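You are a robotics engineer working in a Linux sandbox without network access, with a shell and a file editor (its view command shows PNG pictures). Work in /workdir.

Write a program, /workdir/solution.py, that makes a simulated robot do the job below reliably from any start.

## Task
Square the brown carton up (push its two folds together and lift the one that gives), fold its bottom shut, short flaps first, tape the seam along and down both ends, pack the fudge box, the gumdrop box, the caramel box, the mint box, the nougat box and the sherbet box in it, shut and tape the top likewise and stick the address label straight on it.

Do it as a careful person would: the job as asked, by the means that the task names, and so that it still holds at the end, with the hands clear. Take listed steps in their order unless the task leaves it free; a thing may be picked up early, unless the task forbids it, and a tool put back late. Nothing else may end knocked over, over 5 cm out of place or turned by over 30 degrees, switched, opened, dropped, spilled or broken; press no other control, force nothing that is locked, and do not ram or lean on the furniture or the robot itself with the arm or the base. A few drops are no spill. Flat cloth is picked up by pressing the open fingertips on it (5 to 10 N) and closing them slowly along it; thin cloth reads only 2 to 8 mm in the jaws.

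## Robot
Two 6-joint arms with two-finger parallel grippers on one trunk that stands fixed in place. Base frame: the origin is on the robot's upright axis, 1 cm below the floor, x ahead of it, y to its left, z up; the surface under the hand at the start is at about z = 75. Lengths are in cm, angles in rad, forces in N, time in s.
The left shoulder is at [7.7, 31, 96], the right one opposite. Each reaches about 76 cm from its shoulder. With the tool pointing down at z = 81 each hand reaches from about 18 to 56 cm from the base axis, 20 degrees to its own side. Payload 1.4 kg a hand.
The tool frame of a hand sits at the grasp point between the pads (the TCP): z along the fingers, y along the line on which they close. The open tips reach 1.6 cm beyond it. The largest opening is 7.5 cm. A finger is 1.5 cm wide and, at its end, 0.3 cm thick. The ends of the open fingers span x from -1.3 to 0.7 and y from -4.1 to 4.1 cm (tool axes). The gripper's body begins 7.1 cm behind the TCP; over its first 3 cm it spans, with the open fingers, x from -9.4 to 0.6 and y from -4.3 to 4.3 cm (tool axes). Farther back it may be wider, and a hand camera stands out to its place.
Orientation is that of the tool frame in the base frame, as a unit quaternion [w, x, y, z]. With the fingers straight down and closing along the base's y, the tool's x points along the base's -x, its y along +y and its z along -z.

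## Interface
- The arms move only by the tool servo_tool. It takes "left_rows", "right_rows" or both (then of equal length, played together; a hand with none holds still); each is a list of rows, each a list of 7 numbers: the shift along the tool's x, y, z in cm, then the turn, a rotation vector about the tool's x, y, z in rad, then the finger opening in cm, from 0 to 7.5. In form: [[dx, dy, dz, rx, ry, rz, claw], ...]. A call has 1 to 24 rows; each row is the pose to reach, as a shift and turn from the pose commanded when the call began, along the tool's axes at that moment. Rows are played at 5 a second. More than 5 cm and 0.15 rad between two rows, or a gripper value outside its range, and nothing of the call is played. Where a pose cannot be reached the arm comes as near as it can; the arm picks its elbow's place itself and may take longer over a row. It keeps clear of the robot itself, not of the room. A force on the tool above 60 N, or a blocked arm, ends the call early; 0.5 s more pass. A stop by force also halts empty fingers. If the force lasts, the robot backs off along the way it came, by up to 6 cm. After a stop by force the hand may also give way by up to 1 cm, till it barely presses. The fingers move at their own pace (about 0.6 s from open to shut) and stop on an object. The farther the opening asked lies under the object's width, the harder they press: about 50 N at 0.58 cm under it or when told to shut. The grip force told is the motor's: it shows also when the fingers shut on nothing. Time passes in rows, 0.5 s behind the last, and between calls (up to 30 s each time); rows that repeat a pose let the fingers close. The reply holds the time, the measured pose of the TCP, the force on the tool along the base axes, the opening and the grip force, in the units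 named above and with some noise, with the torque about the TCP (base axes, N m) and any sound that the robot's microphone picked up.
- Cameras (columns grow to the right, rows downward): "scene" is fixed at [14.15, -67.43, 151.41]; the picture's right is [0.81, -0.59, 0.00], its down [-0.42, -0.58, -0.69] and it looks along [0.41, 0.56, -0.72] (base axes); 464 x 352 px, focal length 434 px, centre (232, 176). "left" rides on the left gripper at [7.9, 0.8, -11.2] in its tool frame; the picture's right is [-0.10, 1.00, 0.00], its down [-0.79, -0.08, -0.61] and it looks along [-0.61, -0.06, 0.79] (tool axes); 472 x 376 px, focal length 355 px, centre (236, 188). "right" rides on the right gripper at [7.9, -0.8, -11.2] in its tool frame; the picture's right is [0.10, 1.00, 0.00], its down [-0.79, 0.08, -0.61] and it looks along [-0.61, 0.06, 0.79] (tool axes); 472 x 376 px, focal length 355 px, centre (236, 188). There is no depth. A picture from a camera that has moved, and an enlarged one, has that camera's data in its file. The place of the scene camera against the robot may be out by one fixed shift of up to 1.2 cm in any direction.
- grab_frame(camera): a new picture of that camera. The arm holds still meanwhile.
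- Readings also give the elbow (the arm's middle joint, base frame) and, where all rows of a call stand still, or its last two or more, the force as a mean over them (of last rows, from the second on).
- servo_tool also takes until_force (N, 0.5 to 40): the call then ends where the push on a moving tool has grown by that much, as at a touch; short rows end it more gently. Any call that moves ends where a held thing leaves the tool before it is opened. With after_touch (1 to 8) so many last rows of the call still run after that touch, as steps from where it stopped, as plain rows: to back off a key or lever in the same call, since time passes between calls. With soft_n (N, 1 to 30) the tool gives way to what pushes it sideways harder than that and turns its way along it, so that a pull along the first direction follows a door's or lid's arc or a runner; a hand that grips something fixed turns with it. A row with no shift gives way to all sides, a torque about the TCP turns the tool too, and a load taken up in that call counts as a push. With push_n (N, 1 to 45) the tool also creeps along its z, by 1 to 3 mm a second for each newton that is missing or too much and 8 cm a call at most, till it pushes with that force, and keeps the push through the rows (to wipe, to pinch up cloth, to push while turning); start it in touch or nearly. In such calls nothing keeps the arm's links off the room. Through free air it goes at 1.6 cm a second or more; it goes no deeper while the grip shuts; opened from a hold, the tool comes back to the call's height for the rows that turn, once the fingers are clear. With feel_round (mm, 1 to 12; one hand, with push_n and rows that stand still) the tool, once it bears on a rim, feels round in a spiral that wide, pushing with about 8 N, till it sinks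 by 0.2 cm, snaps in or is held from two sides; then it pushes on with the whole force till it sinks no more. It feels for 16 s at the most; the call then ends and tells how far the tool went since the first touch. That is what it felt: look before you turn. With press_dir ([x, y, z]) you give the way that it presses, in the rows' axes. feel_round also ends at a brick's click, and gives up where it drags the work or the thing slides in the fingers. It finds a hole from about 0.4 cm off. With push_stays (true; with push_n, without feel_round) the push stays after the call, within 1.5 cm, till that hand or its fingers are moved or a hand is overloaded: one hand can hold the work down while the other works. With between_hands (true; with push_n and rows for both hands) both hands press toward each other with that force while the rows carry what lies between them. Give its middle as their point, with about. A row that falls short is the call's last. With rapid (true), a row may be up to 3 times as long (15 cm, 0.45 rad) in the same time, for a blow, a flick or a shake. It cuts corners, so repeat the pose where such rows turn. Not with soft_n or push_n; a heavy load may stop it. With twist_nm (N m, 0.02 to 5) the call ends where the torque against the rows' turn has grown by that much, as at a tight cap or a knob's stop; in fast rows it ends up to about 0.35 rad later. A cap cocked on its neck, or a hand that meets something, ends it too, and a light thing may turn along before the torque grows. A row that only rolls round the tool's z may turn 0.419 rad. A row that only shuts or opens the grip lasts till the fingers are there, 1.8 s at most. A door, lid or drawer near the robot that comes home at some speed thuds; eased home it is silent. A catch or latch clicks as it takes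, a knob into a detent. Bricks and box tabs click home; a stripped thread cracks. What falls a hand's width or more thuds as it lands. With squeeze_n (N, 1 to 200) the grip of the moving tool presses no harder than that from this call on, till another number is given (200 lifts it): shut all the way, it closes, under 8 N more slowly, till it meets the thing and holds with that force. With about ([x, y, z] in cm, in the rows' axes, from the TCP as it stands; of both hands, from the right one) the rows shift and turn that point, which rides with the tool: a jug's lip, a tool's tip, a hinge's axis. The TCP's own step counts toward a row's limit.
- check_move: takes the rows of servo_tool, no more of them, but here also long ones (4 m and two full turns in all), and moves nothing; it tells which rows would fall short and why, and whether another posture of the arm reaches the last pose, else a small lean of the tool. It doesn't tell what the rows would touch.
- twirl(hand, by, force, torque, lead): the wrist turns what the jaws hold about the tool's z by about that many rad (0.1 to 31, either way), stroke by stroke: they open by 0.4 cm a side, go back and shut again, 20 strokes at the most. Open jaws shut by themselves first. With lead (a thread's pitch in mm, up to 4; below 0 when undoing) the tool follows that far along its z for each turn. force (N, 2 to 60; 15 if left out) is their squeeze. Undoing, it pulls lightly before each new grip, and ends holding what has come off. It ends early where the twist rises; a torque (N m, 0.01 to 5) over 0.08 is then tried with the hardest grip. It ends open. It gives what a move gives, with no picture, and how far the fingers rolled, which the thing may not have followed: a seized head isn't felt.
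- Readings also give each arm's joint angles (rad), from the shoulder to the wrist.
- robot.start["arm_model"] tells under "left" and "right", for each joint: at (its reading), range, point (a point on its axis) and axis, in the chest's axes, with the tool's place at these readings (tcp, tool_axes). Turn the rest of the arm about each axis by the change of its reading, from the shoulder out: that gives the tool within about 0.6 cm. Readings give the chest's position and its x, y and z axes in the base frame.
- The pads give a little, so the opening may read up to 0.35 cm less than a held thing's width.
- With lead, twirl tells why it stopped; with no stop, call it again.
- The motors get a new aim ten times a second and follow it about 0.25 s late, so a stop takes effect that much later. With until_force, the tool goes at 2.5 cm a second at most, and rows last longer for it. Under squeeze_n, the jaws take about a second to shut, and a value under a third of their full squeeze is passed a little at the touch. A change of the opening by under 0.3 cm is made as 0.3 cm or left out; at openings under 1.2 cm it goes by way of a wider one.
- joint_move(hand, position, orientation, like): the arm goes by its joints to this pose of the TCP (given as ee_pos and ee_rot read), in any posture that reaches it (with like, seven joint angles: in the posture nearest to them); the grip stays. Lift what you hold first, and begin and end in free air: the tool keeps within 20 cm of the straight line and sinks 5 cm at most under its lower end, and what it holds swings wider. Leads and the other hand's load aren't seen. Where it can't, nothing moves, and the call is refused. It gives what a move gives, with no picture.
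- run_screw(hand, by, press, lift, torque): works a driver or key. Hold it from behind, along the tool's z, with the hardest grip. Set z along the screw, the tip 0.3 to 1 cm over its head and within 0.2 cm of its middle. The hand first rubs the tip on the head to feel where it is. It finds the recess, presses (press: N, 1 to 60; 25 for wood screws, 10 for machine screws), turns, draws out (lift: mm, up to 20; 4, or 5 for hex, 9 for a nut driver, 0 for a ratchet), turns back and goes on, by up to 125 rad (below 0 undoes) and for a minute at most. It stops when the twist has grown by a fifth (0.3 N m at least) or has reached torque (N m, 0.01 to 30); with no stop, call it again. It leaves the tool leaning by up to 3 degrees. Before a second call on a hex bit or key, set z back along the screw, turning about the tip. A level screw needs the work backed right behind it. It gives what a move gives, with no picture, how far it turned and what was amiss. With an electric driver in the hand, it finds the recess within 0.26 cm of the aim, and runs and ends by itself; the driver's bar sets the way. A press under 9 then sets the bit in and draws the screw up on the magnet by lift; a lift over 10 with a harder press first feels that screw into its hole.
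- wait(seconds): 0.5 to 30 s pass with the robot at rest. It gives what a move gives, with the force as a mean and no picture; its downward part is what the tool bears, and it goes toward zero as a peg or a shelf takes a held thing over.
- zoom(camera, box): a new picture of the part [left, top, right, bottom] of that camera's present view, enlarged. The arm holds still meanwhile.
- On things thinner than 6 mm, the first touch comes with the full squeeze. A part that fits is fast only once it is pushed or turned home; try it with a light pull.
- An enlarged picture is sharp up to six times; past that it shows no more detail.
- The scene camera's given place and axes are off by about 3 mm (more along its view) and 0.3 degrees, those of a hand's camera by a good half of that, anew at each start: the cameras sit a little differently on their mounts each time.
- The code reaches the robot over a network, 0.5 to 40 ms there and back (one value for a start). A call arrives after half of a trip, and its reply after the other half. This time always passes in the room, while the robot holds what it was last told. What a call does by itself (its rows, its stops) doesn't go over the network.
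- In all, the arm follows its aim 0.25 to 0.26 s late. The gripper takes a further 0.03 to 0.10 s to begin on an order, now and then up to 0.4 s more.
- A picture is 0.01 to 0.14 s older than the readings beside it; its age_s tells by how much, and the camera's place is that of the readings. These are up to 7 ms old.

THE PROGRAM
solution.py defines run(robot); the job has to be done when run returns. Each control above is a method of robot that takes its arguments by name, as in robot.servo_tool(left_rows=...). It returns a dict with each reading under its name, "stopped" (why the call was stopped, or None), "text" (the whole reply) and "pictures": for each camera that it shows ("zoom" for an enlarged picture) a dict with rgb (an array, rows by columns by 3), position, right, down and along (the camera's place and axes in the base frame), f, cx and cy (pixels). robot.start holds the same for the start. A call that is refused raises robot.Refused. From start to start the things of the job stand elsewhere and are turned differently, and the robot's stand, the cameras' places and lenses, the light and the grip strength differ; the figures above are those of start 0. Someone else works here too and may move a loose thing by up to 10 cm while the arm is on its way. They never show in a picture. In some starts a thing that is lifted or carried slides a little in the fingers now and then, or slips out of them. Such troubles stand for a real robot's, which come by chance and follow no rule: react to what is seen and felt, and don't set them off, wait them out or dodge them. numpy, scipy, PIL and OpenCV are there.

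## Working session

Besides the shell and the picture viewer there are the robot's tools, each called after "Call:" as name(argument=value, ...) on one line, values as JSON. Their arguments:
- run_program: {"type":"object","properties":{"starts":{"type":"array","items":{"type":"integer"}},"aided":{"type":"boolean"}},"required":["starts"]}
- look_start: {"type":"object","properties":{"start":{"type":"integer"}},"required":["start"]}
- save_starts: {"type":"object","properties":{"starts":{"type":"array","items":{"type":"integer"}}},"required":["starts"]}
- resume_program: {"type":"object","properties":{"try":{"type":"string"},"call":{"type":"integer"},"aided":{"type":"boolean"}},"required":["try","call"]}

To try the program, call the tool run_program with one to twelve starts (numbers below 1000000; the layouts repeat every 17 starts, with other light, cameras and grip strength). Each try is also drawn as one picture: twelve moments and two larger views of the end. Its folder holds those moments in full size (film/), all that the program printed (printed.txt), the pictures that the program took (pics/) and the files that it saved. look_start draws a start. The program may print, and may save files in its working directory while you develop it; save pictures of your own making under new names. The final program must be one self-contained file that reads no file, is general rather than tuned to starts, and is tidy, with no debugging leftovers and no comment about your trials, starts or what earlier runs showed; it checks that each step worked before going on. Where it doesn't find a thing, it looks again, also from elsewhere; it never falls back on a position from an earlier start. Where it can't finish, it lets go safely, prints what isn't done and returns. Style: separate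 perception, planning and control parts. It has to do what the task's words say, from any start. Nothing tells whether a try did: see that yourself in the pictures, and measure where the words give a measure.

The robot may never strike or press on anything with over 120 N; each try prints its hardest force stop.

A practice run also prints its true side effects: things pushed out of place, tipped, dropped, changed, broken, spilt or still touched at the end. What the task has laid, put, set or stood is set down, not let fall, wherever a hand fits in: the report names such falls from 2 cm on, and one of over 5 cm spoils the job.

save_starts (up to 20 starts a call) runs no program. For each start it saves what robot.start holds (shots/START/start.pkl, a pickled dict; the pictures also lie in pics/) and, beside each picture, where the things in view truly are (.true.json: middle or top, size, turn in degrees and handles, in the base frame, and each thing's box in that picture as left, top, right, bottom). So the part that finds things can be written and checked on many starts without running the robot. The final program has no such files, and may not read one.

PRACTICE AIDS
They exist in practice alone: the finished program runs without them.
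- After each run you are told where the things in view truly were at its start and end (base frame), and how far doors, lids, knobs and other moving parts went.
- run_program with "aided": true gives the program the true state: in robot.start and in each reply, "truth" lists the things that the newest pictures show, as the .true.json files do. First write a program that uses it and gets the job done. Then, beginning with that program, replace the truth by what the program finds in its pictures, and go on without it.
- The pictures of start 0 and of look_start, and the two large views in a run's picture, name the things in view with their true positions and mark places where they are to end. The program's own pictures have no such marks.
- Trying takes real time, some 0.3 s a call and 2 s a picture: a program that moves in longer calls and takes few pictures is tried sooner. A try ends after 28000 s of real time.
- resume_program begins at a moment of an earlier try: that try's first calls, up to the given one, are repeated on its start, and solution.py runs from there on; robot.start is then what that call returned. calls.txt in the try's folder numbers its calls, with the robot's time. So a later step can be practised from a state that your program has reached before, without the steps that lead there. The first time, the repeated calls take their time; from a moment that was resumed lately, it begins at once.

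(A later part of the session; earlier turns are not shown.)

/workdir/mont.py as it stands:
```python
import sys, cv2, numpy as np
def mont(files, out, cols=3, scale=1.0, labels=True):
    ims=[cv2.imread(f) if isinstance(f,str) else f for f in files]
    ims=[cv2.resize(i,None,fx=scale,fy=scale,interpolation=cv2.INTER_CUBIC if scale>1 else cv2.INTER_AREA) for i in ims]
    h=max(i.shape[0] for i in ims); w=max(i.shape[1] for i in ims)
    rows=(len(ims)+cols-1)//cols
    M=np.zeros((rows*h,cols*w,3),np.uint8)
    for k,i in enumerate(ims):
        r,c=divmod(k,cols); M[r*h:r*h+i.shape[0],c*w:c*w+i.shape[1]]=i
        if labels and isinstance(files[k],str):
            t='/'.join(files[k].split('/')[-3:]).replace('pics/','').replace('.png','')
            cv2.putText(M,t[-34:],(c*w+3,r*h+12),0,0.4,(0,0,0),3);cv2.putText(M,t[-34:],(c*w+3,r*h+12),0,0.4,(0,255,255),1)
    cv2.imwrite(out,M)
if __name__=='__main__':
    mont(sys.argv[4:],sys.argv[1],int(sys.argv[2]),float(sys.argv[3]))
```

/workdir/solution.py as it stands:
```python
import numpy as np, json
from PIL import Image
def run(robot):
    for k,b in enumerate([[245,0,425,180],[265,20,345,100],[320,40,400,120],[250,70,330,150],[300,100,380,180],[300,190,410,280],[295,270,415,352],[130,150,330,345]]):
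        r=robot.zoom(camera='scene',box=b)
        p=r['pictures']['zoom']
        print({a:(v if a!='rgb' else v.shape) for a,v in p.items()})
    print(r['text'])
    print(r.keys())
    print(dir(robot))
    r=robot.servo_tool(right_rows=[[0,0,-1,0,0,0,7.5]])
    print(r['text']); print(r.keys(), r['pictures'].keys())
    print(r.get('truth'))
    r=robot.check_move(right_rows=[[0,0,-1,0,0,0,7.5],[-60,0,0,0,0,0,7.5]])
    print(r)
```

Call:
run_program(starts=[0], aided=true)

```text
start 0: the program ran to its end; ended at 1 s after 10 calls; force stops 0; side effects: none; picture: runs/003_start0/film.png
truly, at the start (base frame, cm): brown carton middle [47.1, -13.5, 75.1], turned -98.0 degrees; fudge box middle [38.7, 12.8, 76.7], turned -3.0 degrees; brown carton inside top [42.6, -12.9, 83.8], turned -98.0 degrees; gumdrop box middle [43.8, 29.8, 76.4], turned -14.0 degrees; caramel box middle [67.9, 15.6, 76.6], turned -75.0 degrees; mint box middle [53.1, 19.8, 76.1], turned 42.0 degrees; nougat box middle [74.0, -3.4, 76.4], turned -162.0 degrees; sherbet box middle [66.1, 30.1, 76.5], turned 49.0 degrees; address label middle [63.0, -40.9, 82.5], turned -94.0 degrees; brown carton left bottom flap middle [38.6, -8.8, 75.8], turned to 0.0 degrees (shut 90.0, open 0.0); brown carton front bottom flap middle [37.8, -12.2, 75.1], turned to 0.0 degrees (shut 90.0, open 0.0); brown carton left wall middle [47.5, -10.0, 75.8], turned to 2.0 degrees (shut 90.0, open 0.0); brown carton back bottom flap middle [35.5, -29.1, 76.1], turned to 0.0 degrees (shut 90.0, open 0.0); brown carton right bottom flap middle [35.4, -32.6, 75.4], turned to -0.0 degrees (shut 90.0, open 0.0); brown carton back wall middle [44.8, -30.3, 76.1], turned to 178.0 degrees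 (shut 90.0, open 0.0); brown carton left top flap middle [56.4, -11.2, 75.8], turned to 0.0 degrees (shut 90.0, open 0.0)
truly, at the end (base frame, cm): fudge box middle [38.7, 12.8, 76.7], turned -3.0 degrees; brown carton inside top [42.6, -12.9, 83.8], turned -98.0 degrees; gumdrop box middle [43.8, 29.8, 76.4], turned -14.0 degrees; caramel box middle [67.9, 15.6, 76.6], turned -75.0 degrees; mint box middle [53.1, 19.8, 76.1], turned 42.0 degrees; nougat box middle [74.0, -3.4, 76.4], turned -162.0 degrees; sherbet box middle [66.1, 30.1, 76.5], turned 49.0 degrees; address label middle [63.0, -40.9, 82.5], turned -94.0 degrees; brown carton left bottom flap middle [38.6, -8.8, 75.8], turned to 0.0 degrees (shut 90.0, open 0.0); brown carton front bottom flap middle [37.8, -12.2, 75.1], turned to 0.0 degrees (shut 90.0, open 0.0); brown carton left wall middle [47.5, -10.0, 75.8], turned to 2.0 degrees (shut 90.0, open 0.0); brown carton back bottom flap middle [35.5, -29.1, 76.1], turned to 0.0 degrees (shut 90.0, open 0.0); brown carton right bottom flap middle [35.4, -32.6, 75.4], turned to -0.0 degrees (shut 90.0, open 0.0); brown carton back wall middle [44.8, -30.3, 76.1], turned to 178.0 degrees (shut 90.0, open 0.0); brown carton left top flap middle [56.4, -11.2, 75.8], turned to 0.0 degrees (shut 90.0, open 0.0); brown carton right wall middle [44.3, -33.8, 75.4], turned to 2.0 degrees (shut 90.0, open 0.0)
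truly, parts that move: brown carton left bottom flap turns from 90 (shut) to 0 (open) degrees: 0 at the start, 0 to 0 on the way, 0 at the end; brown carton front bottom flap turns from 90 (shut) to 0 (open) degrees: 0 at the start, 0 to 0 on the way, 0 at the end; brown carton left wall turns from 90 (shut) to 0 (open) degrees: 2 at the start, 2 to 2 on the way, 2 at the end; brown carton back bottom flap turns from 90 (shut) to 0 (open) degrees: 0 at the start, 0 to 0 on the way, 0 at the end; brown carton right bottom flap turns from 90 (shut) to 0 (open) degrees: -0 at the start, -0 to -0 on the way, -0 at the end; brown carton back wall turns from 90 (shut) to 0 (open) degrees: 178 at the start, 178 to 178 on the way, 178 at the end; brown carton left top flap turns from 90 (shut) to 0 (open) degrees: 0 at the start, 0 to 0 on the way, 0 at the end; brown carton right wall turns from 90 (shut) to 0 (open) degrees: 2 at the start, 2 to 2 on the way, 2 at the end
box', 'centre': [38.7, 12.8, 76.7], 'size': [5.3, 8.1, 3.4], 'yaw': -3.0, 'tilt': 0, 'foot_top_z': [75.0, 78.4]}, {'name': 'brown carton inside', 'top': [42.6, -12.9, 83.8], 'size': [22.8, 15.8], 'yaw': -98.0}, {'name': 'gumdrop box', 'centre': [43.8, 29.8, 76.4], 'size': [5.1, 7.9, 2.8], 'yaw': -14.0, 'tilt': 0, 'foot_top_z': [75.0, 77.8]}, {'name': 'caramel box', 'centre': [67.9, 15.6, 76.6], 'size': [5.1, 7.6, 3.2], 'yaw': -75.0, 'tilt': 0, 'foot_top_z': [75.0, 78.2]}, {'name': 'mint box', 'centre': [53.1, 19.8, 76.1], 'size': [4.6, 7.1, 2.2], 'yaw': 42.0, 'tilt': 0, 'foot_top_z': [75.0, 77.2]}, {'name': 'nougat box', 'centre': [74.0, -3.4, 76.4], 'size': [4.5, 8.1, 2.8], 'yaw': -162.0, 'tilt': 0, 'foot_top_z': [75.0, 77.8]}, {'name': 'sherbet box', 'centre': [66.1, 30.1, 76.5], 'size': [4.9, 7.3, 3.0], 'yaw':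 49.0, 'tilt': 0, 'foot_top_z': [75.0, 78.0]}, {'name': 'address label', 'centre': [63.0, -40.9, 82.5], 'size': [7.6, 11.4, 0.0], 'yaw': -94.0, 'tilt': 0, 'foot_top_z': [82.4, 82.5]}, {'name': 'brown carton left bottom flap', 'centre': [38.6, -8.8, 75.8], 'handles': [[34.8, -11.0, 75.9]], 'moves': 'turns', 'axis': [-0.13, -0.99, 0.03], 'pivot': [42.9, -9.4, 75.8], 'now': 0.0, 'shut_open': [90.0, 0.0]}, {'name': 'brown carton front bottom flap', 'centre': [37.8, -12.2, 75.1], 'handles': [[34.8, -7.9, 75.1]], 'moves': 'turns', 'axis': [0.13, 0.99, 0.0], 'pivot': [42.0, -12.8, 75.1], 'now': 0.0, 'shut_open': [90.0, 0.0]}, {'name': 'brown carton left wall', 'centre': [47.5, -10.0, 75.8], 'moves': 'turns', 'axis': [-0.99, 0.13, 0.0], 'pivot': [46.4, -18.4, 75.9], 'now': 2.0, 'shut_open': [90.0, 0.0]}, {'name': 'brown carton back bottom flap', 'centre': [35.5, -29.1, 76.1], 'handles': [[31.5, -32.5, 76.1]], 'moves': 'turns', 'axis': [-0.13, -0.99, 0.0], 'pivot': [39.8, -29.6, 76.1], 'now': 0.0, 'shut_open': [90.0, 0.0]}, {'name': 'brown carton right bottom flap', 'centre': [35.4, -32.6, 75.4], 'handles': [[32.3, -29.4, 75.3]], 'moves': 'turns', 'axis': [0.13, 0.99, -0.03], 'pivot': [39.7, -33.2, 75.4], 'now': -0.0, 'shut_open': [90.0, 0.0]}, {'name': 'brown carton back wall', 'centre': [44.8, -30.3, 76.1], 'moves': 'turns', 'axis': [-0.99, 0.13, 0.0], 'pivot': [43.2, -42.2, 75.9], 'now': 178.0, 'shut_open': [90.0, 0.0]}, {'name': 'brown carton left top flap', 'centre': [56.4, -11.2, 75.8], 'handles': [[59.9, -11.7, 75.8]], 'moves': 'turns', 'axis': [0.13, 0.99, -0.03], 'pivot': [52.2, -10.6, 75.8], 'now': 0.0, 'shut_open': [90.0, 0.0]}], 'pictures': {}}
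```

```bash
cd /workdir; ls -R runs/003_start0 | head -60; cut -c1-700 runs/003_start0/printed.txt; cat runs/003_start0/calls.txt; python3 mont.py tmp/a.png 3 1 runs/003_start0/pics/*zoom*.png
```

```text
runs/003_start0:
calls.txt
film
film.png
pics
printed.txt
solution.py

runs/003_start0/film:
00_0s.png
01_0s.png
02_0s.png
03_0s.png
04_0s.png
05_0s.png
06_1s.png
07_1s.png
08_1s.png
09_1s.png
10_1s.png
11_1s.png

runs/003_start0/pics:
000_left.json
000_left.png
000_right.json
000_right.png
000_scene.json
000_scene.png
001_zoom.json
001_zoom.png
002_zoom.json
002_zoom.png
003_zoom.json
003_zoom.png
004_zoom.json
004_zoom.png
005_zoom.json
005_zoom.png
006_zoom.json
006_zoom.png
007_zoom.json
007_zoom.png
008_zoom.json
008_zoom.png
{'position': array([ 14.15, -67.43, 151.41]), 'right': array([ 0.8094, -0.5873,  0.    ]), 'down': array([-0.4233, -0.5834, -0.6932]), 'along': array([ 0.4071,  0.561 , -0.7208]), 'f': 847.9, 'cx': 30.6, 'cy': 344.2, 'age_s': 0.137, 'rgb': (352, 464, 3)}
{'position': array([ 14.15, -67.43, 151.41]), 'right': array([ 0.8094, -0.5873,  0.    ]), 'down': array([-0.4233, -0.5834, -0.6932]), 'along': array([ 0.4071,  0.561 , -0.7208]), 'f': 1907.8, 'cx': -89.2, 'cy': 686.4, 'age_s': 0.11, 'rgb': (352, 464, 3)}
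{'position': array([ 14.15, -67.43, 151.41]), 'right': array([ 0.8094, -0.5873,  0.    ]), 'down': array([-0.4233, -0.5834, -0.6932]), 'along': array([ 0.4071,  0.561 , -0.7208]), 'f': 1907.8, 'cx': -331.2, 'cy': 598.4, 'age_s': 0.126, 'rgb': (352, 464, 3)}
{'position': array([ 14.15, -67.43, 151.41]), 'right': array([ 0.8094, -0.5873,  0.    ]), 'down': array([-0.4233, -0.5834, -0.6932]), 'along': array([ 0.4071,  0.561 , -0.7208]), 'f': 1907.8, 'cx': -23.2, 'cy': 466.4, 'age_s': 0.123, 'rgb': (352, 464, 3)}
{'position': array([ 14.15, -67.43, 151.41]), 'right': array([ 0.8094, -0.5873,  0.    ]), 'down': array([-0.4233, -0.5834, -0.6932]), 'along': array([ 0.4071,  0.561 , -0.7208]), 'f': 1907.8, 'cx': -243.2, 'cy': 334.4, 'age_s': 0.13, 'rgb': (352, 464, 3)}
{'position': array([ 14.15, -67.43, 151.41]), 'right': array([ 0.8094, -0.5873,  0.    ]), 'down': array([-0.4233, -0.5834, -0.6932]), 'along': array([ 0.4071,  0.561 , -0.7208]), 'f': 1695.9, 'cx': -249.1, 'cy': -54.8, 'age_s': 0.136, 'rgb': (352, 464, 3)}
{'position': array([ 14.15, -67.43, 151.41]), 'right': array([ 0.8094, -0.5873,  0.    ]), 'down': array([-0.4233, -0.5834, -0.6932]), 'along': array([ 0.4071,  0.561 , -0.7208]), 'f': 1676.6, 'cx': -243.6, 'cy': -328.5, 'age_s': 0.143, 'rgb': (352, 464, 3)}
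{'position': array([ 14.15, -67.43, 151.41]), 'right': array([ 0.8094, -0.5873,  0.    ]), 'down': array([-0.4233, -0.5834, -0.6932]), 'along': array([ 0.4071,  0.561 , -0.7208]), 'f': 782.7, 'cx': 235.6, 'cy': 46.9, 'age_s': 0.116, 'rgb': (352, 464, 3)}
1.81 times; it has an f, cx and cy of its own
dict_keys(['stopped', 'text', '1.81 times; it has an f, cx and cy of its own', 'truth', 'pictures'])
['Refused', '__class__', '__copy__', '__deepcopy__', '__delattr__', '__dict__', '__dir__', '__doc__', '__eq__', '__firstlineno__', '__format__', '__ge__', '__getattr__', '__getattribute__', '__getstate__', '__gt__', '__hash__', '__init__', '__init_subclass__', '__le__', '__lt__', '__module__', '__ne__', '__new__', '__reduce__', '__reduce_ex__', '__repr__', '__setattr__', '__sizeof__', '__static_attributes__', '__str__', '__subclasshook__', '__weakref__', '_answer', '_n', 'start']
clock: 1.1
left_ee_pos: [26.84, 45.43, 98.75]
left_ee_rot: [0.0, -0.003, 1.0, 0.008]
left_contact_force: [0.7, -1.1, 0.2]
left_wrist_torque: [0.02, -0.03, 0.0]
left_finger_gap: 7.5
left_finger_force: 0.0
left_joint angles: [-0.541, 0.082, 0.0, 1.71, 1.342, 1.585, -0.538]
left_elbow: [9.6, 32.21, 122.31]
right_ee_pos: [31.03, -11.72, 99.81]
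right_ee_rot: [-0.004, -0.003, 1.0, 0.003]
right_contact_force: [-3.6, -1.5, -2.2]
right_wrist_torque: [0.01, -0.06, -0.03]
right_finger_gap: 7.5
right_finger_force: 0.0
right_joint angles: [0.553, 0.295, 0.0, 1.415, 1.436, 1.562, 0.546]
right_elbow: [14.21, -24.89, 121.29]
right joints allow a turn about the tool's z of: [1.396, -2.793]
chest position: [0.01, -0.01, 96.01]
chest axes: [[1.0, 0.0, 0.0], [0.0, 1.0, 0.0], [0.0, 0.0, 1.0]]
dict_keys(['stopped', 'text', 'clock', 'left_ee_pos', 'left_ee_rot', 'left_contact_force', 'left_wrist_torque', 'left_finger_gap', 'left_finger_force', 'left_joint angles', 'left_elbow', 'right_ee_pos', 'right_ee_rot', 'right_contact_force', 'right_wrist_torque', 'right_finger_gap', 'right_finger_force', 'right_joint angles', 'right_elbow', "right joints allow a turn about the tool's z of", 'chest position', 'chest axes', 'truth', 'pictures']) dict_keys([])
[{'name': 'brown carton', 'centre': [47.1, -13.5, 75.1], 'size': [24.0, 10.1, 0.4], 'yaw': -98.0, 'tilt': 0, 'foot_top_z': [75.0, 75.3]}, {'name': 'fudge box', 'centre': [38.7, 12.8, 76.7], 'size': [5.3, 8.1, 3.4], 'yaw': -3.0, 'tilt': 0, 'foot_top_z': [75.0, 78.4]}, {'name': 'brown carton inside', 'top': [42.6, -12.9, 83.8], 'size': [22.8, 15.8], 'yaw': -98.0}, {'name': 'gumdrop box', 'centre': [43.8, 29.8, 76.4], 'size': [5.1, 7.9, 2.8], 'yaw': -14.0, 'tilt': 0, 'foot_top_z': [75.0, 77.8]}, {'name': 'caramel box', 'centre': [67.9, 15.6, 76.6], 'size': [5.1, 7.6, 3.2], 'yaw': -75.0, 'tilt': 0, 'foot_top_z': [75.0, 78.2]}, {'name': 'mint box', 'centre': [53.1, 19.8, 76.1], 'size': [4.6, 7.1,
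{'stopped': None, 'text': 'right hand would fall short: row 2 (row 2: joint 4 at its end (1 is at the shoulder); short by 55.5 cm and 0.0 rad; no clear posture reaches the last pose from here)', 'right hand would fall short': 'row 2 (row 2: joint 4 at its end (1 is at the shoulder); short by 55.5 cm and 0.0 rad; no clear posture reaches the last pose from here)', 'truth': [{'name': 'brown carton', 'centre': [47.1, -13.5, 75.1], 'size': [24.0, 10.1, 0.4], 'yaw': -98.0, 'tilt': 0, 'foot_top_z': [75.0, 75.3]}, {'name': 'fudge box', 'centre': [38.7, 12.8, 76.7], 'size': [5.3, 8.1, 3.4], 'yaw': -3.0, 'tilt': 0, 'foot_top_z': [75.0, 78.4]}, {'name': 'brown carton inside', 'top': [42.6, -12.9, 83.8
1 0.0 s zoom
2 0.1 s zoom
3 0.1 s zoom
4 0.2 s zoom
5 0.2 s zoom
6 0.2 s zoom
7 0.3 s zoom
8 0.3 s zoom
9 1.1 s servo_tool
10 1.1 s check_move
```

View /workdir/tmp/a.png

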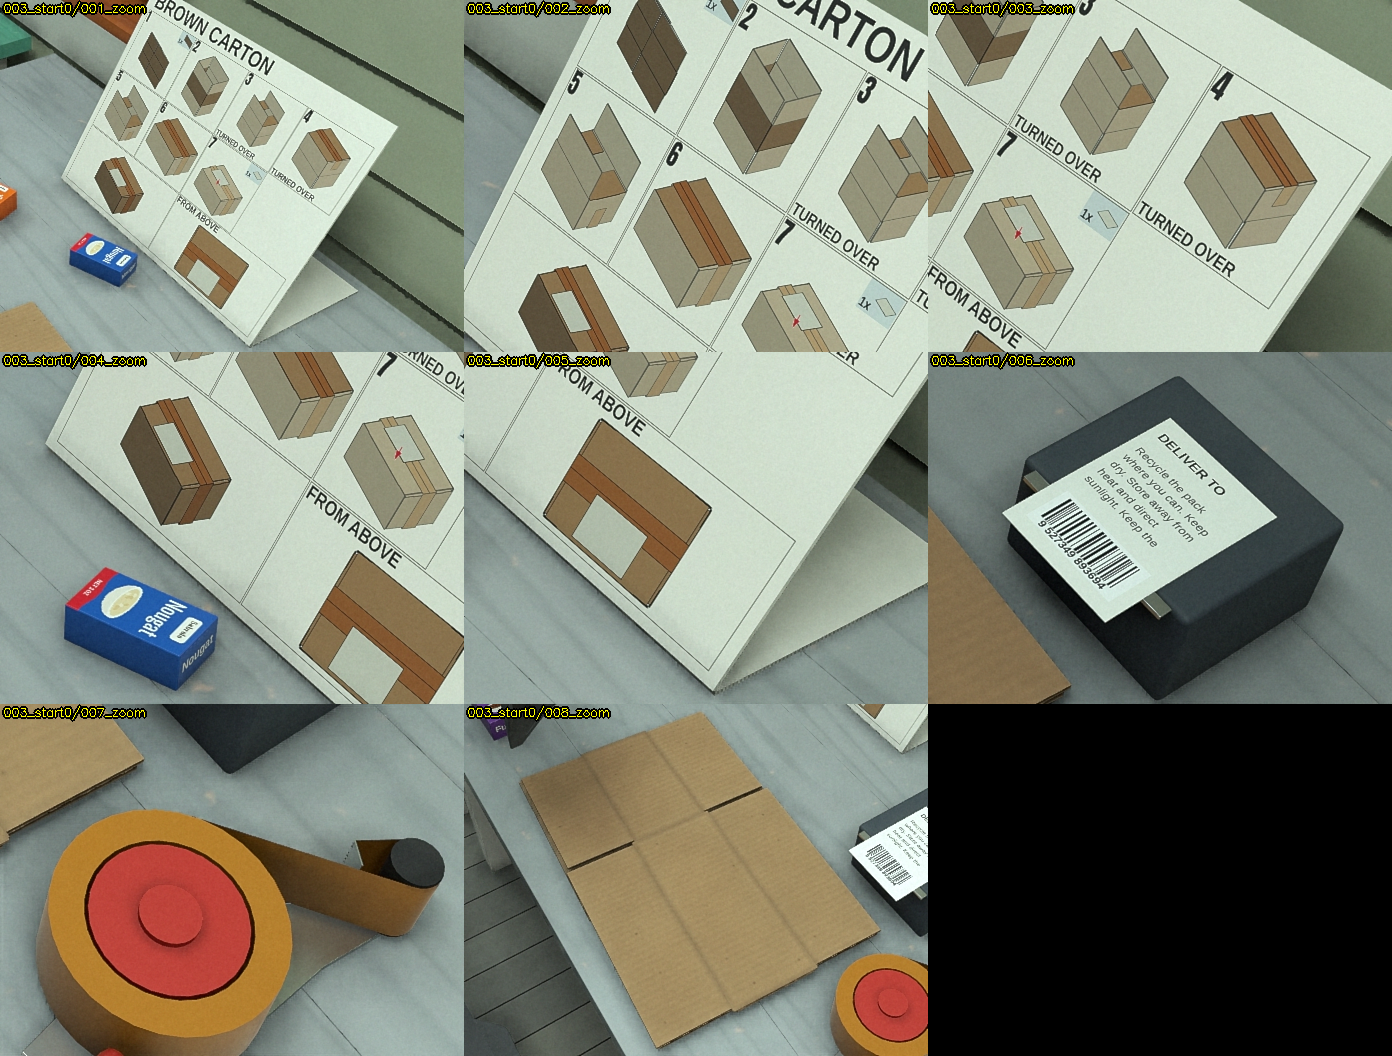

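```bash
cd /workdir
python3 - <<'E'
import json,pickle,numpy as np
def proj(c,P):
    d=np.array(P)-c['position']; z=d@c['along']
    return np.array([c['cx']+c['f']*(d@c['right'])/z,c['cy']+c['f']*(d@c['down'])/z]).T
for s in range(17):
    st=pickle.load(open(f'shots/{s}/start.pkl','rb'))
    for cam in ['scene','left','right']:
        c=st['pictures'][cam]; o=[]
        for t in json.load(open(f'shots/{s}/pics/000_{cam}.true.json'))['things']:
            if 'box' in t and t['name'].endswith(' box'):
                a=np.radians(t['yaw']); R=np.array([[np.cos(a),-np.sin(a),0],[np.sin(a),np.cos(a),0],[0,0,1]])
                P=np.array([[i,j,k] for i in(-.5,.5) for j in(-.5,.5) for k in(-.5,.5)])*t['size']@R.T+t['centre']
                u=proj(c,P); b=np.r_[u.min(0),u.max(0)]
                o.append((np.array(t['box'])-b).round().astype(int).tolist())
        print(s,cam,c['f'],o[:4])
E
```

```text
0 scene 433.6 [[-3, 4, -16, -3], [-3, -2, -4, -3], [-1, 1, -4, -4], [-3, -2, -4, -3]]
0 left 354.6 [[-14, 0, -30, -7], [-12, -1, -32, -14], [16, -3, -11, -6]]
0 right 354.6 [[5, 1, -45, -3], [6, 3, -18, 0], [6, 3, 6, 2], [19, 13, -41, -26]]
1 scene 421.6 [[0, 3, -1, 3], [0, 2, 0, 2], [1, 3, 0, 1], [0, 4, -1, 2]]
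1 left 354.6 [[16, 15, -25, 10], [1, 2, -13, -5], [7, 1, 3, -6], [20, 1, 14, -4]]
1 right 354.6 []
2 scene 483.6 [[2, 1, 2, 1], [12, 3, 2, -3], [2, 1, 2, 1]]
2 left 354.6 [[-10, -15, -8, -11], [-13, -11, -33, -39], [-9, -9, -10, -11], [-8, -8, -11, -20]]
2 right 354.6 [[4, -10, -40, -14], [47, -2, 5, -44], [9, -5, -36, -9]]
3 scene 481.4 [[4, -3, 3, -5], [3, -2, 2, -3], [4, -3, 3, -4], [4, -3, 3, -4]]
3 left 354.6 [[-12, -3, -13, -5], [-17, -7, -14, -6], [-13, -3, -16, -27], [-12, -4, -14, -6]]
3 right 354.6 [[-9, 43, -92, 13], [-1, 21, -5, 15], [28, 18, -23, -10]]
4 scene 483.6 [[3, 9, 0, 2], [0, 2, 0, 2], [0, 3, -1, 1], [9, 10, 0, 2]]
4 left 354.6 [[-11, 37, -11, -2], [-8, 0, -9, -1], [-9, -1, -13, -3], [-8, 1, -8, 1]]
4 right 354.6 [[-5, 53, -102, 4], [-3, 11, -3, 12]]
5 scene 483.6 [[-4, 2, -4, 2], [-4, 3, -4, 2], [-4, 2, -5, 2], [-4, 3, -4, 2]]
5 left 354.6 [[-13, 8, -15, 5], [-9, 11, -38, 4], [-10, 6, -11, 5], [-8, 8, -8, 8]]
5 right 354.6 [[-5, -5, -36, -11], [39, -4, -1, -46], [25, -8, -16, -18]]
6 scene 415.6 [[-1, 4, -2, 1], [-2, 1, -1, 0], [-1, 2, -1, 1], [12, 2, -1, -2]]
6 left 354.6 [[2, -15, 2, -14], [1, -15, 0, -17], [3, -14, 0, -15], [3, -15, -9, -14]]
6 right 354.6 [[12, 19, -12, 21]]
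7 scene 418.9 [[-1, 4, -1, 4], [-1, 4, -1, 4], [-1, 4, -16, 4], [-1, 5, -2, 4]]
7 left 354.6 [[27, 98, -12, -1], [6, 2, 7, 1], [2, 3, -6, 1], [7, 15, -34, 5]]
7 right 354.6 [[35, 99, -105, 10], [16, 8, 18, 11], [74, 27, 21, 9]]
8 scene 401.6 [[0, 0, -1, 0], [0, 0, -1, 0], [0, 1, -1, -1], [-1, 0, -1, -1]]
8 left 354.6 [[38, 102, -6, -7], [3, 31, -39, -5], [0, -7, -1, -9], [1, -8, -1, -11]]
8 right 354.6 [[2, 11, -62, 3], [-1, 2, -30, 1]]
9 scene 447.2 [[2, -3, 2, -4], [2, -3, 2, -5], [1, -3, 1, -4], [2, -4, 1, -5]]
9 left 354.6 [[-16, -5, -14, -4], [-13, -3, -13, -4], [-11, -3, -12, -4], [-12, -3, -12, -4]]
9 right 354.6 [[2, 11, -36, 6], [4, 13, -43, 8], [16, 10, 2, -3]]
10 scene 483.6 [[2, 10, -6, 0], [3, 1, -6, 0], [1, 0, 0, -1], [1, 0, 0, 0]]
10 left 354.6 [[-12, 1, -8, 8], [-9, -15, -16, -9], [12, 2, -17, -3], [7, 5, 11, 8]]
10 right 354.6 [[11, 10, -22, 8], [0, -3, 2, -8], [6, 27, -49, 8]]
11 scene 420.6 [[-1, -4, -1, -4], [-1, -5, -2, -5], [-1, 5, -18, -9], [4, 0, -2, -5]]
11 left 354.6 [[-12, 99, -39, -5], [-1, 1, -2, -5], [37, 19, -4, 20], [2, 9, 2, 9]]
11 right 354.6 [[7, 7, 9, 8], [17, 19, 10, 12]]
12 scene 483.6 [[2, 0, 0, -1], [2, 0, 2, -1], [2, -1, -1, -1], [2, -1, 2, 0]]
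12 left 354.6 [[2, 13, 3, -2], [26, -5, 7, -24], [58, 2, 9, -8], [9, -1, 9, -3]]
12 right 354.6 [[-7, -15, -17, -19], [-1, -12, -13, -26], [-8, -13, -11, -14]]
13 scene 483.6 [[0, 0, 0, -1], [1, 0, 0, 0], [0, 0, 0, -1], [0, 0, -1, 0]]
13 left 354.6 [[-7, 14, -48, 0], [11, 62, -25, 8], [7, 0, 4, -1], [1, 8, -1, 1]]
13 right 354.6 [[26, 1, 4, -17], [5, -2, 5, -1], [4, 3, -36, -1], [3, 7, -36, -16]]
14 scene 433.2 [[1, -3, 0, -4], [0, -2, 1, -2], [0, -2, -1, -3], [1, -2, 1, -3]]
14 left 354.6 [[-39, -24, -35, -27], [-32, -21, -29, -31], [-1, -19, -33, -25], [-15, -27, -35, -26]]
14 right 354.6 [[13, 0, -7, -15], [-2, -1, -35, -6], [-7, 1, -49, -2], [-4, -1, -41, -3]]
15 scene 437.8 [[1, 6, 1, 4], [0, 5, 0, 5], [-1, 5, -2, 4], [0, 5, 0, 4]]
15 left 354.6 [[-17, 35, -23, 12], [-13, 11, -13, 11], [-10, 12, -11, 12], [-15, 14, -14, 13]]
15 right 354.6 [[3, -4, -42, -5], [-2, -2, -29, -5], [-1, -2, -1, -6]]
16 scene 483.6 [[1, -1, 0, -1], [2, 0, 1, -2], [1, -1, 1, -1], [1, 0, 0, -1]]
16 left 354.6 [[31, -16, 36, -14], [27, -9, 18, -9], [21, -17, 22, -19], [26, -13, 28, -14]]
16 right 354.6 [[14, 25, -34, 13], [13, 20, -27, 11], [9, 10, 8, 10]]
```

```bash
cd /workdir; mkdir -p exp; cat > exp/lib.py <<'E'
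import numpy as np, cv2, pickle, json
from scipy.spatial.transform import Rotation as Rot
np.set_printoptions(precision=2, suppress=True, linewidth=160)
UP=np.array([0,0,1.])
def unit(v):
    v=np.asarray(v,float); return v/np.linalg.norm(v)
def rot(axis,a): return Rot.from_rotvec(unit(axis)*a).as_matrix()
def rx(a): return rot([1,0,0],a)
def ry(a): return rot([0,1,0],a)
def rz(a): return rot([0,0,1],a)
def pose(p,R=None):
    T=np.eye(4); T[:3,3]=p
    if R is not None: T[:3,:3]=R
    return T
def inv(T): return pose(-T[:3,:3].T@T[:3,3],T[:3,:3].T)
def app(T,p): return np.asarray(p,float)@T[:3,:3].T+T[:3,3]
def rotvec(R): return Rot.from_matrix(R).as_rotvec()
def frame(z,x=None,y=None):
    z=unit(z)
    if x is not None:
        x=unit(np.asarray(x,float)-z*(z@x)); y=np.cross(z,x)
    else:
        y=unit(np.asarray(y,float)-z*(z@y)); x=np.cross(y,z)
    return np.c_[x,y,z]
def down(yaw=0.,pitch=0.,side=0.,roll=0.): return rz(yaw)@ry(np.pi-pitch)@rx(side)@rz(roll)
def blend(A,B,t): return pose(A[:3,3]+t*(B[:3,3]-A[:3,3]),A[:3,:3]@Rot.from_rotvec(t*rotvec(A[:3,:3].T@B[:3,:3])).as_matrix())
def shifted(T,d):
    T=T.copy(); T[:3,3]+=d; return T
D=np.radians
LIM=np.array([[-2.58,2.58],[-1.535,2.059],[0.035,3.054],[-1.535,1.535],[-1.535,1.535],[-2.059,2.059]])
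TOOL=np.array([4.4,0,16.62])
def fk(side,q):
    b=np.array([6,30. if side=='left' else -30.,96.]); Z=rz(q[0])
    p2=b+Z@[2,0,0]; p3=p2+Z@ry(q[1])@[0,0,26.4]; p4=p3+Z@ry(q[1]+q[2]-.24)@[0,0,25.22]
    R=Z@ry(q[1]+q[2]+q[3]); w=p4+R@[0,0,7.4]; R=R@rx(q[4])@rz(q[5])
    return pose(w+R@TOOL,R),[p2,p3,p4,w]
def ik(side,T):
    b=np.array([6,30. if side=='left' else -30.,96.]); w=app(T,-TOOL)-b
    yaw=np.arctan2(w[1],w[0]); R=rz(-yaw)@T[:3,:3]
    s=-np.arcsin(np.clip(R[1,2],-1,1)); th=np.arctan2(R[0,2],R[2,2])%(2*np.pi); r=np.arctan2(R[1,0],R[1,1])
    x=np.hypot(w[0],w[1])-2-7.4*np.sin(th); z=w[2]-7.4*np.cos(th); d=np.hypot(x,z)
    c=(d*d-26.4**2-25.22**2)/(2*26.4*25.22); e=np.arccos(np.clip(c,-1,1))
    q2=np.arctan2(x,z)-np.arctan2(25.22*np.sin(e),26.4+25.22*np.cos(e))
    q=np.array([yaw,q2,e+.24,th-q2-e-.24,s,r])
    m=min((q-LIM[:,0]).min(),(LIM[:,1]-q).min(),(51.62-d)/10)
    return q,m
def canon(side,j):
    s=-1 if side=='left' else 1
    return np.array([s*j[0],j[1],j[3],j[4],s*(j[5]-np.pi/2),s*j[6]])
def uncanon(side,q):
    s=-1 if side=='left' else 1
    return [s*q[0],q[1],0.,q[2],q[3],s*q[4]+np.pi/2,s*q[5]]
def proj(c,P):
    d=np.asarray(P,float)-c['position']; z=d@c['along']
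    return np.stack([c['cx']+c['f']*(d@c['right'])/z,c['cy']+c['f']*(d@c['down'])/z],-1)
def ray(c,uv):
    uv=np.asarray(uv,float)
    return c['along']+(uv[...,:1]-c['cx'])/c['f']*c['right']+(uv[...,1:]-c['cy'])/c['f']*c['down']
def onplane(c,uv,z):
    r=ray(c,uv); return c['position']+r*((z-c['position'][2])/r[...,2:])
SIDES=('left','right')
class Rig:
    def __init__(s,robot,state=None):
        s.robot=robot; s.r=dict(robot.start); s.n=0; s.log=[]; s.truth={}; s.take(robot.start)
        s.cmd={h:s.meas(h) for h in SIDES}; s.grip={h:7.5 for h in SIDES}; s.mem={}
        if state:
            S=pickle.load(open(state,'rb')); s.cmd,s.grip,s.n,s.mem=S['cmd'],S['grip'],S['n'],S['mem']; s.truth={**S['truth'],**s.truth}
    def mark(s,name):
        pickle.dump(dict(cmd=s.cmd,grip=s.grip,n=s.n,mem=s.mem,truth=s.truth),open(f'{name}.pkl','wb')); print('MARK',name,'call',s.n)
    def take(s,r):
        s.r.update(r); s.fresh={t['name']:t for t in r.get('truth',[])}; s.truth.update(s.fresh)
    def call(s,name,**k):
        s.n+=1; r=getattr(s.robot,name)(**k); s.take(r); return r
    def meas(s,h):
        w,x,y,z=s.r[h+'_ee_rot']; return pose(s.r[h+'_ee_pos'],Rot.from_quat([x,y,z,w]).as_matrix())
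    def force(s,h): return np.array(s.r[h+'_contact_force'])
    def q(s,h): return canon(h,s.r[h+'_joint angles'])
    def pic(s,cam,box=None):
        r=s.call('grab_frame',camera=cam) if box is None else s.call('zoom',camera=cam,box=[int(v) for v in box])
        p=r['pictures'][cam if box is None else 'zoom']
        s.log.append(dict(n=s.n,cam=cam,pic=p,q={h:s.q(h) for h in SIDES},T={h:s.meas(h) for h in SIDES},truth=s.fresh)); return p
    def look(s,P,size=30):
        c=s.robot.start['pictures']['scene'] if 'scene' not in s.mem else s.mem['scene']
        s.mem['scene']=c
        u=proj(c,P); k=c['f']*size/2/((np.array(P)-c['position'])@c['along'])
        u=np.clip(u,[min(k,232),min(k*.76,176)],[max(464-k,232),max(352-k*.76,176)])
        return s.pic('scene',[max(0,u[0]-k),max(0,u[1]-k*.76),min(464,u[0]+k),min(352,u[1]+k*.76)])
    def jm(s,h,T):
        x,y,z,w=Rot.from_matrix(T[:3,:3]).as_quat(); q,m=ik(h,T)
        if m<0: print('jm: margin',h,m,q)
        r=s.call('joint_move',hand=h,position=T[:3,3].tolist(),orientation=[w,x,y,z],like=[float(v) for v in uncanon(h,q)]); s.cmd[h]=T.copy(); return r
    def move(s,left=None,right=None,gl=None,gr=None,step=3.,turn=.13,hold=0,**opt):
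        goal={h:(g if isinstance(g,list) else [g]) for h,g in (('left',left),('right',right)) if g is not None}
        for h,g in (('left',gl),('right',gr)):
            if g is not None:
                s.grip[h]=g; goal.setdefault(h,[s.cmd[h]]*max([len(v) for v in goal.values()]+[1]))
        path={h:[] for h in goal}; at={h:s.cmd[h] for h in goal}
        for i in range(len(next(iter(goal.values())))):
            n=max(max(np.linalg.norm(goal[h][i][:3,3]-at[h][:3,3])/step,np.linalg.norm(rotvec(at[h][:3,:3].T@goal[h][i][:3,:3]))/turn) for h in goal)
            n=max(1,int(np.ceil(n-1e-6)))
            for h in goal:
                path[h]+=[blend(at[h],goal[h][i],(k+1)/n) for k in range(n)]; at[h]=goal[h][i]
        for h in goal:
            path[h]+=[path[h][-1]]*hold
            m=[ik(h,T) for T in path[h]]; w=min(m,key=lambda a:a[1])
            if w[1]<0: print('move: margin',h,round(w[1],2),w[0])
        N=len(path[h]); size=int(np.ceil(N/np.ceil(N/24)))
        for a in range(0,N,size):
            rows={}
            for h in goal:
                rel=[inv(s.cmd[h])@T for T in path[h][a:a+size]]
                rows[h+'_rows']=[[*map(float,T[:3,3]),*map(float,rotvec(T[:3,:3])),float(s.grip[h])] for T in rel]
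            r=s.call('servo_tool',**rows,**opt)
            for h in goal: s.cmd[h]=path[h][a:a+size][-1]
            if r['stopped']:
                print('STOP',s.n,r['stopped'])
                for h in goal: s.cmd[h]=s.meas(h)
                break
        return r
    def show(s,h,tag=''):
        M=s.meas(h); C=s.cmd[h]
        print(f'[{s.n}] {tag} {h[0]} at',M[:3,3],'lag',M[:3,3]-C[:3,3],np.degrees(rotvec(M[:3,:3]@C[:3,:3].T)).round(1),'F',s.force(h),'gap',s.r[h+'_finger_gap'],s.r[h+'_finger_force'],s.extra())
    def extra(s):
        return [l for l in s.r['text'].split('\n') if not l.startswith(('left_','right_','clock','chest','left joints allow','right joints allow')) and 'times; it has' not in l and l.strip()] or ''
    def settle(s,h,T,n=2):
        for _ in range(n):
            M=s.meas(h); s.move(**{h:pose(s.cmd[h][:3,3]+T[:3,3]-M[:3,3],T[:3,:3]@M[:3,:3].T@s.cmd[h][:3,:3])})
    def carton(s,tag=''):
        t=s.truth.get('brown carton',{})
        print('   carton',tag,t.get('centre'),t.get('yaw'),t.get('tilt'),'' if 'brown carton' in s.fresh else '(old)',' '.join(f"{''.join(w[0:2] for w in n.split()[2:])}={t['now']:.0f}" for n,t in sorted(s.fresh.items()) if 'now' in t))
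    def dump(s): pickle.dump(s.log,open('log.pkl','wb'))
E
cat > mk <<'E'
#!/bin/bash
cat /workdir/exp/lib.py "$@" > /workdir/solution.py; python3 -m py_compile /workdir/solution.py
E
chmod +x mk
cat > exp/e1.py <<'E'
def run(robot):
    g=Rig(robot)
    for h in SIDES: print(fk(h,g.q(h))[0][:3,3]-g.meas(h)[:3,3], ik(h,g.meas(h)),g.q(h))
    g.jm('left',pose([30,40,98],down()))
    for T in [pose([42,-52,100],down(D(-30),D(15))),pose([46,-50,95],down(D(-30),D(0),0,D(-80))),pose([46,-50,95],down(D(-30),D(0),0,D(80))),pose([50,-50,90],down(D(-30),D(0),0,D(0))),pose([54,-46,88],down(D(-20),D(0),0,D(90))),pose([54,-50,88],down(D(-20),D(0),0,D(-100))),pose([35,-55,92],down(D(-40),D(10),0,D(0)))]:
        r=g.jm('right',T); g.show('right'); g.pic('right')
    print(r['text'])
    print(g.truth['red tape gun'])
    g.dump()
E
./mk exp/e1.py
```

```text
(no output)
```

Call:
run_program(starts=[1], aided=true)

```text
start 1: the program crashed; ended at 5 s after 8 calls; force stops 0; side effects: none; picture: runs/004_start1/film.png
truly, at the start (base frame, cm): brown carton middle [46.5, -4.1, 74.3], turned -95.0 degrees; fudge box middle [42.2, 34.6, 75.9], turned 44.0 degrees; brown carton inside top [42.1, -3.7, 83.0], turned -95.0 degrees; gumdrop box middle [64.3, 24.8, 75.6], turned 28.0 degrees; caramel box middle [53.7, 21.0, 75.8], turned -161.0 degrees; mint box middle [40.2, 19.8, 75.3], turned 95.0 degrees; nougat box middle [65.6, -2.1, 75.6], turned 171.0 degrees; sherbet box middle [74.4, 9.6, 75.7], turned -69.0 degrees; address label middle [61.4, -41.0, 81.7], turned -95.0 degrees; brown carton left bottom flap middle [37.8, 0.2, 75.0], turned to 0.0 degrees (shut 90.0, open 0.0); brown carton front bottom flap middle [37.2, -3.3, 74.3], turned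 to 0.0 degrees (shut 90.0, open 0.0); brown carton left wall middle [46.8, -0.6, 75.0], turned to 2.0 degrees (shut 90.0, open 0.0); red tape gun middle [44.2, -52.7, 77.0], turned 5.0 degrees; brown carton left top flap middle [55.8, -1.4, 75.0], turned to 0.0 degrees (shut 90.0, open 0.0); brown carton right bottom flap middle [35.8, -23.7, 74.6], turned to -0.0 degrees (shut 90.0, open 0.0); brown carton back bottom flap middle [35.7, -20.2, 75.3], turned to 0.0 degrees (shut 90.0, open 0.0)
truly, at the end (base frame, cm): brown carton middle [46.5, -4.1, 74.3], turned -95.0 degrees; fudge box middle [42.2, 34.6, 75.9], turned 44.0 degrees; brown carton inside top [42.1, -3.7, 83.0], turned -95.0 degrees; gumdrop box middle [64.3, 24.8, 75.6], turned 28.0 degrees; caramel box middle [53.7, 21.0, 75.8], turned -161.0 degrees; mint box middle [40.2, 19.8, 75.3], turned 95.0 degrees; sherbet box middle [74.4, 9.6, 75.7], turned -69.0 degrees; red tape gun middle [44.2, -52.7, 77.0], turned 5.0 degrees; label feeder middle [64.0, -41.2, 77.9], turned -95.0 degrees; brown carton back wall middle [45.0, -21.0, 75.3], turned to 178.0 degrees (shut 90.0, open 0.0); brown carton back top flap middle [54.4, -21.8, 75.3], turned to 0.0 degrees (shut 90.0, open 0.0); brown carton back bottom flap middle [35.7, -20.2, 75.3], turned to 0.0 degrees (shut 90.0, open 0.0)
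truly, parts that move: brown carton left bottom flap turns from 90 (shut) to 0 (open) degrees: 0 at the start, 0 to 0 on the way, 0 at the end; brown carton front bottom flap turns from 90 (shut) to 0 (open) degrees: 0 at the start, 0 to 0 on the way, 0 at the end; brown carton left wall turns from 90 (shut) to 0 (open) degrees: 2 at the start, 2 to 2 on the way, 2 at the end; brown carton left top flap turns from 90 (shut) to 0 (open) degrees: 0 at the start, 0 to 0 on the way, 0 at the end; brown carton right bottom flap turns from 90 (shut) to 0 (open) degrees: -0 at the start, -0 to -0 on the way, -0 at the end; brown carton back bottom flap turns from 90 (shut) to 0 (open) degrees: 0 at the start, 0 to 0 on the way, 0 at the end; brown carton right wall turns from 90 (shut) to 0 (open) degrees: 2 at the start, 2 to 2 on the way, 2 at the end; brown carton back wall turns from 90 (shut) to 0 (open) degrees: 178 at the start, 178 to 178 on the way, 178 at the end
[-0.01  0.05  0.04] (array([-0.35,  0.33,  1.53,  1.28,  0.01, -0.35]), np.float64(0.2508096199320802)) [-0.35  0.33  1.53  1.28  0.01 -0.35]
[0.01 0.02 0.02] (array([-0.53,  0.09,  1.59,  1.46,  0.01, -0.52]), np.float64(0.07935647683619518)) [-0.53  0.09  1.58  1.46  0.01 -0.52]
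[2]  r at [ 41.74 -51.83 100.26] lag [-0.26  0.17  0.26] [-0.4  0.3  0.7] F [-5.3  3.1 -3.5] gap 7.49 0.1 
[4]  r at [ 45.93 -50.04  95.46] lag [-0.07 -0.04  0.46] [-0.2 -0.6 -0.5] F [-6.6  2.  -2.4] gap 7.49 0.0 
[6]  r at [ 46.04 -49.76  94.44] lag [ 0.04  0.24 -0.56] [0.5 0.7 0.6] F [ 2.5 -1.4 -0.1] gap 7.49 0.1 
jm: margin right -0.2199629322730793 [-0.43  1.23  0.24  1.67  0.    0.09]
Traceback (most recent call last):
  File "solution.py", line 137, in run
    r=g.jm('right',T); g.show('right'); g.pic('right')
  File "solution.py", line 91, in jm
    r=s.call('joint_move',hand=h,position=T[:3,3].tolist(),orientation=[w,x,y,z],like=[float(v) for v in uncanon(h,q)]); s.cmd[h]=T.copy(); return r
  File "solution.py", line 73, in call
    s.n+=1; r=getattr(s.robot,name)(**k); s.take(r); return r
              ~~~~~~~~~~~~~~~~~~~~~^^^^^
Refused: it found no way there; nothing moved
```

```bash
cd /workdir; python3 mont.py tmp/a.png 3 1 runs/004_start1/pics/00[1-9]*.png; cat > exp/e1.py <<'E'
def eye(h,target,dist,az,el,roll=0):
    """tool pose whose camera looks at target from azimuth/elevation"""
    al=-np.array([np.cos(el)*np.cos(az),np.cos(el)*np.sin(az),np.sin(el)])
    s=1 if h=='right' else -1
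    A=unit([-.61,.06*s,.79]); Rr=unit([.1*s,1,0]); C=pose([7.9,-.8*s,-11.2],np.c_[Rr,np.cross(A,Rr),A])
    best=None
    for r in np.arange(0,360,10):
        T=pose(np.array(target)-al*dist,frame(al,x=[1,0,.01])@rz(D(r)))@inv(C)
        m=ik(h,T)[1]
        if T[2,3]>84 and (best is None or m>best[0]): best=(m,T)
    return best
def run(robot):
    g=Rig(robot)
    g.jm('left',pose([30,40,98],down()))
    for tg,d,az,el in [([48,-52,77],34,180,88),([55,-50,77],24,180,80),([55,-50,77],24,90,50),([55,-50,77],24,-90,50),([55,-50,77],24,135,40),([55,-50,77],24,-135,45),([40,-54,77],25,90,60),([40,-54,77],25,180,80),([58,-41,81],22,150,40)]:
        b=eye('right',tg,d,D(az),D(el))
        print(tg,d,az,el,b and b[0])
        if b and b[0]>0.02:
            try:
                g.jm('right',b[1]); g.show('right'); g.pic('right')
            except robot.Refused as e: print(e)
    print(g.truth['red tape gun'],g.truth.get('label feeder'))
    g.dump()
E
./mk exp/e1.py
```

```text
(no output)
```

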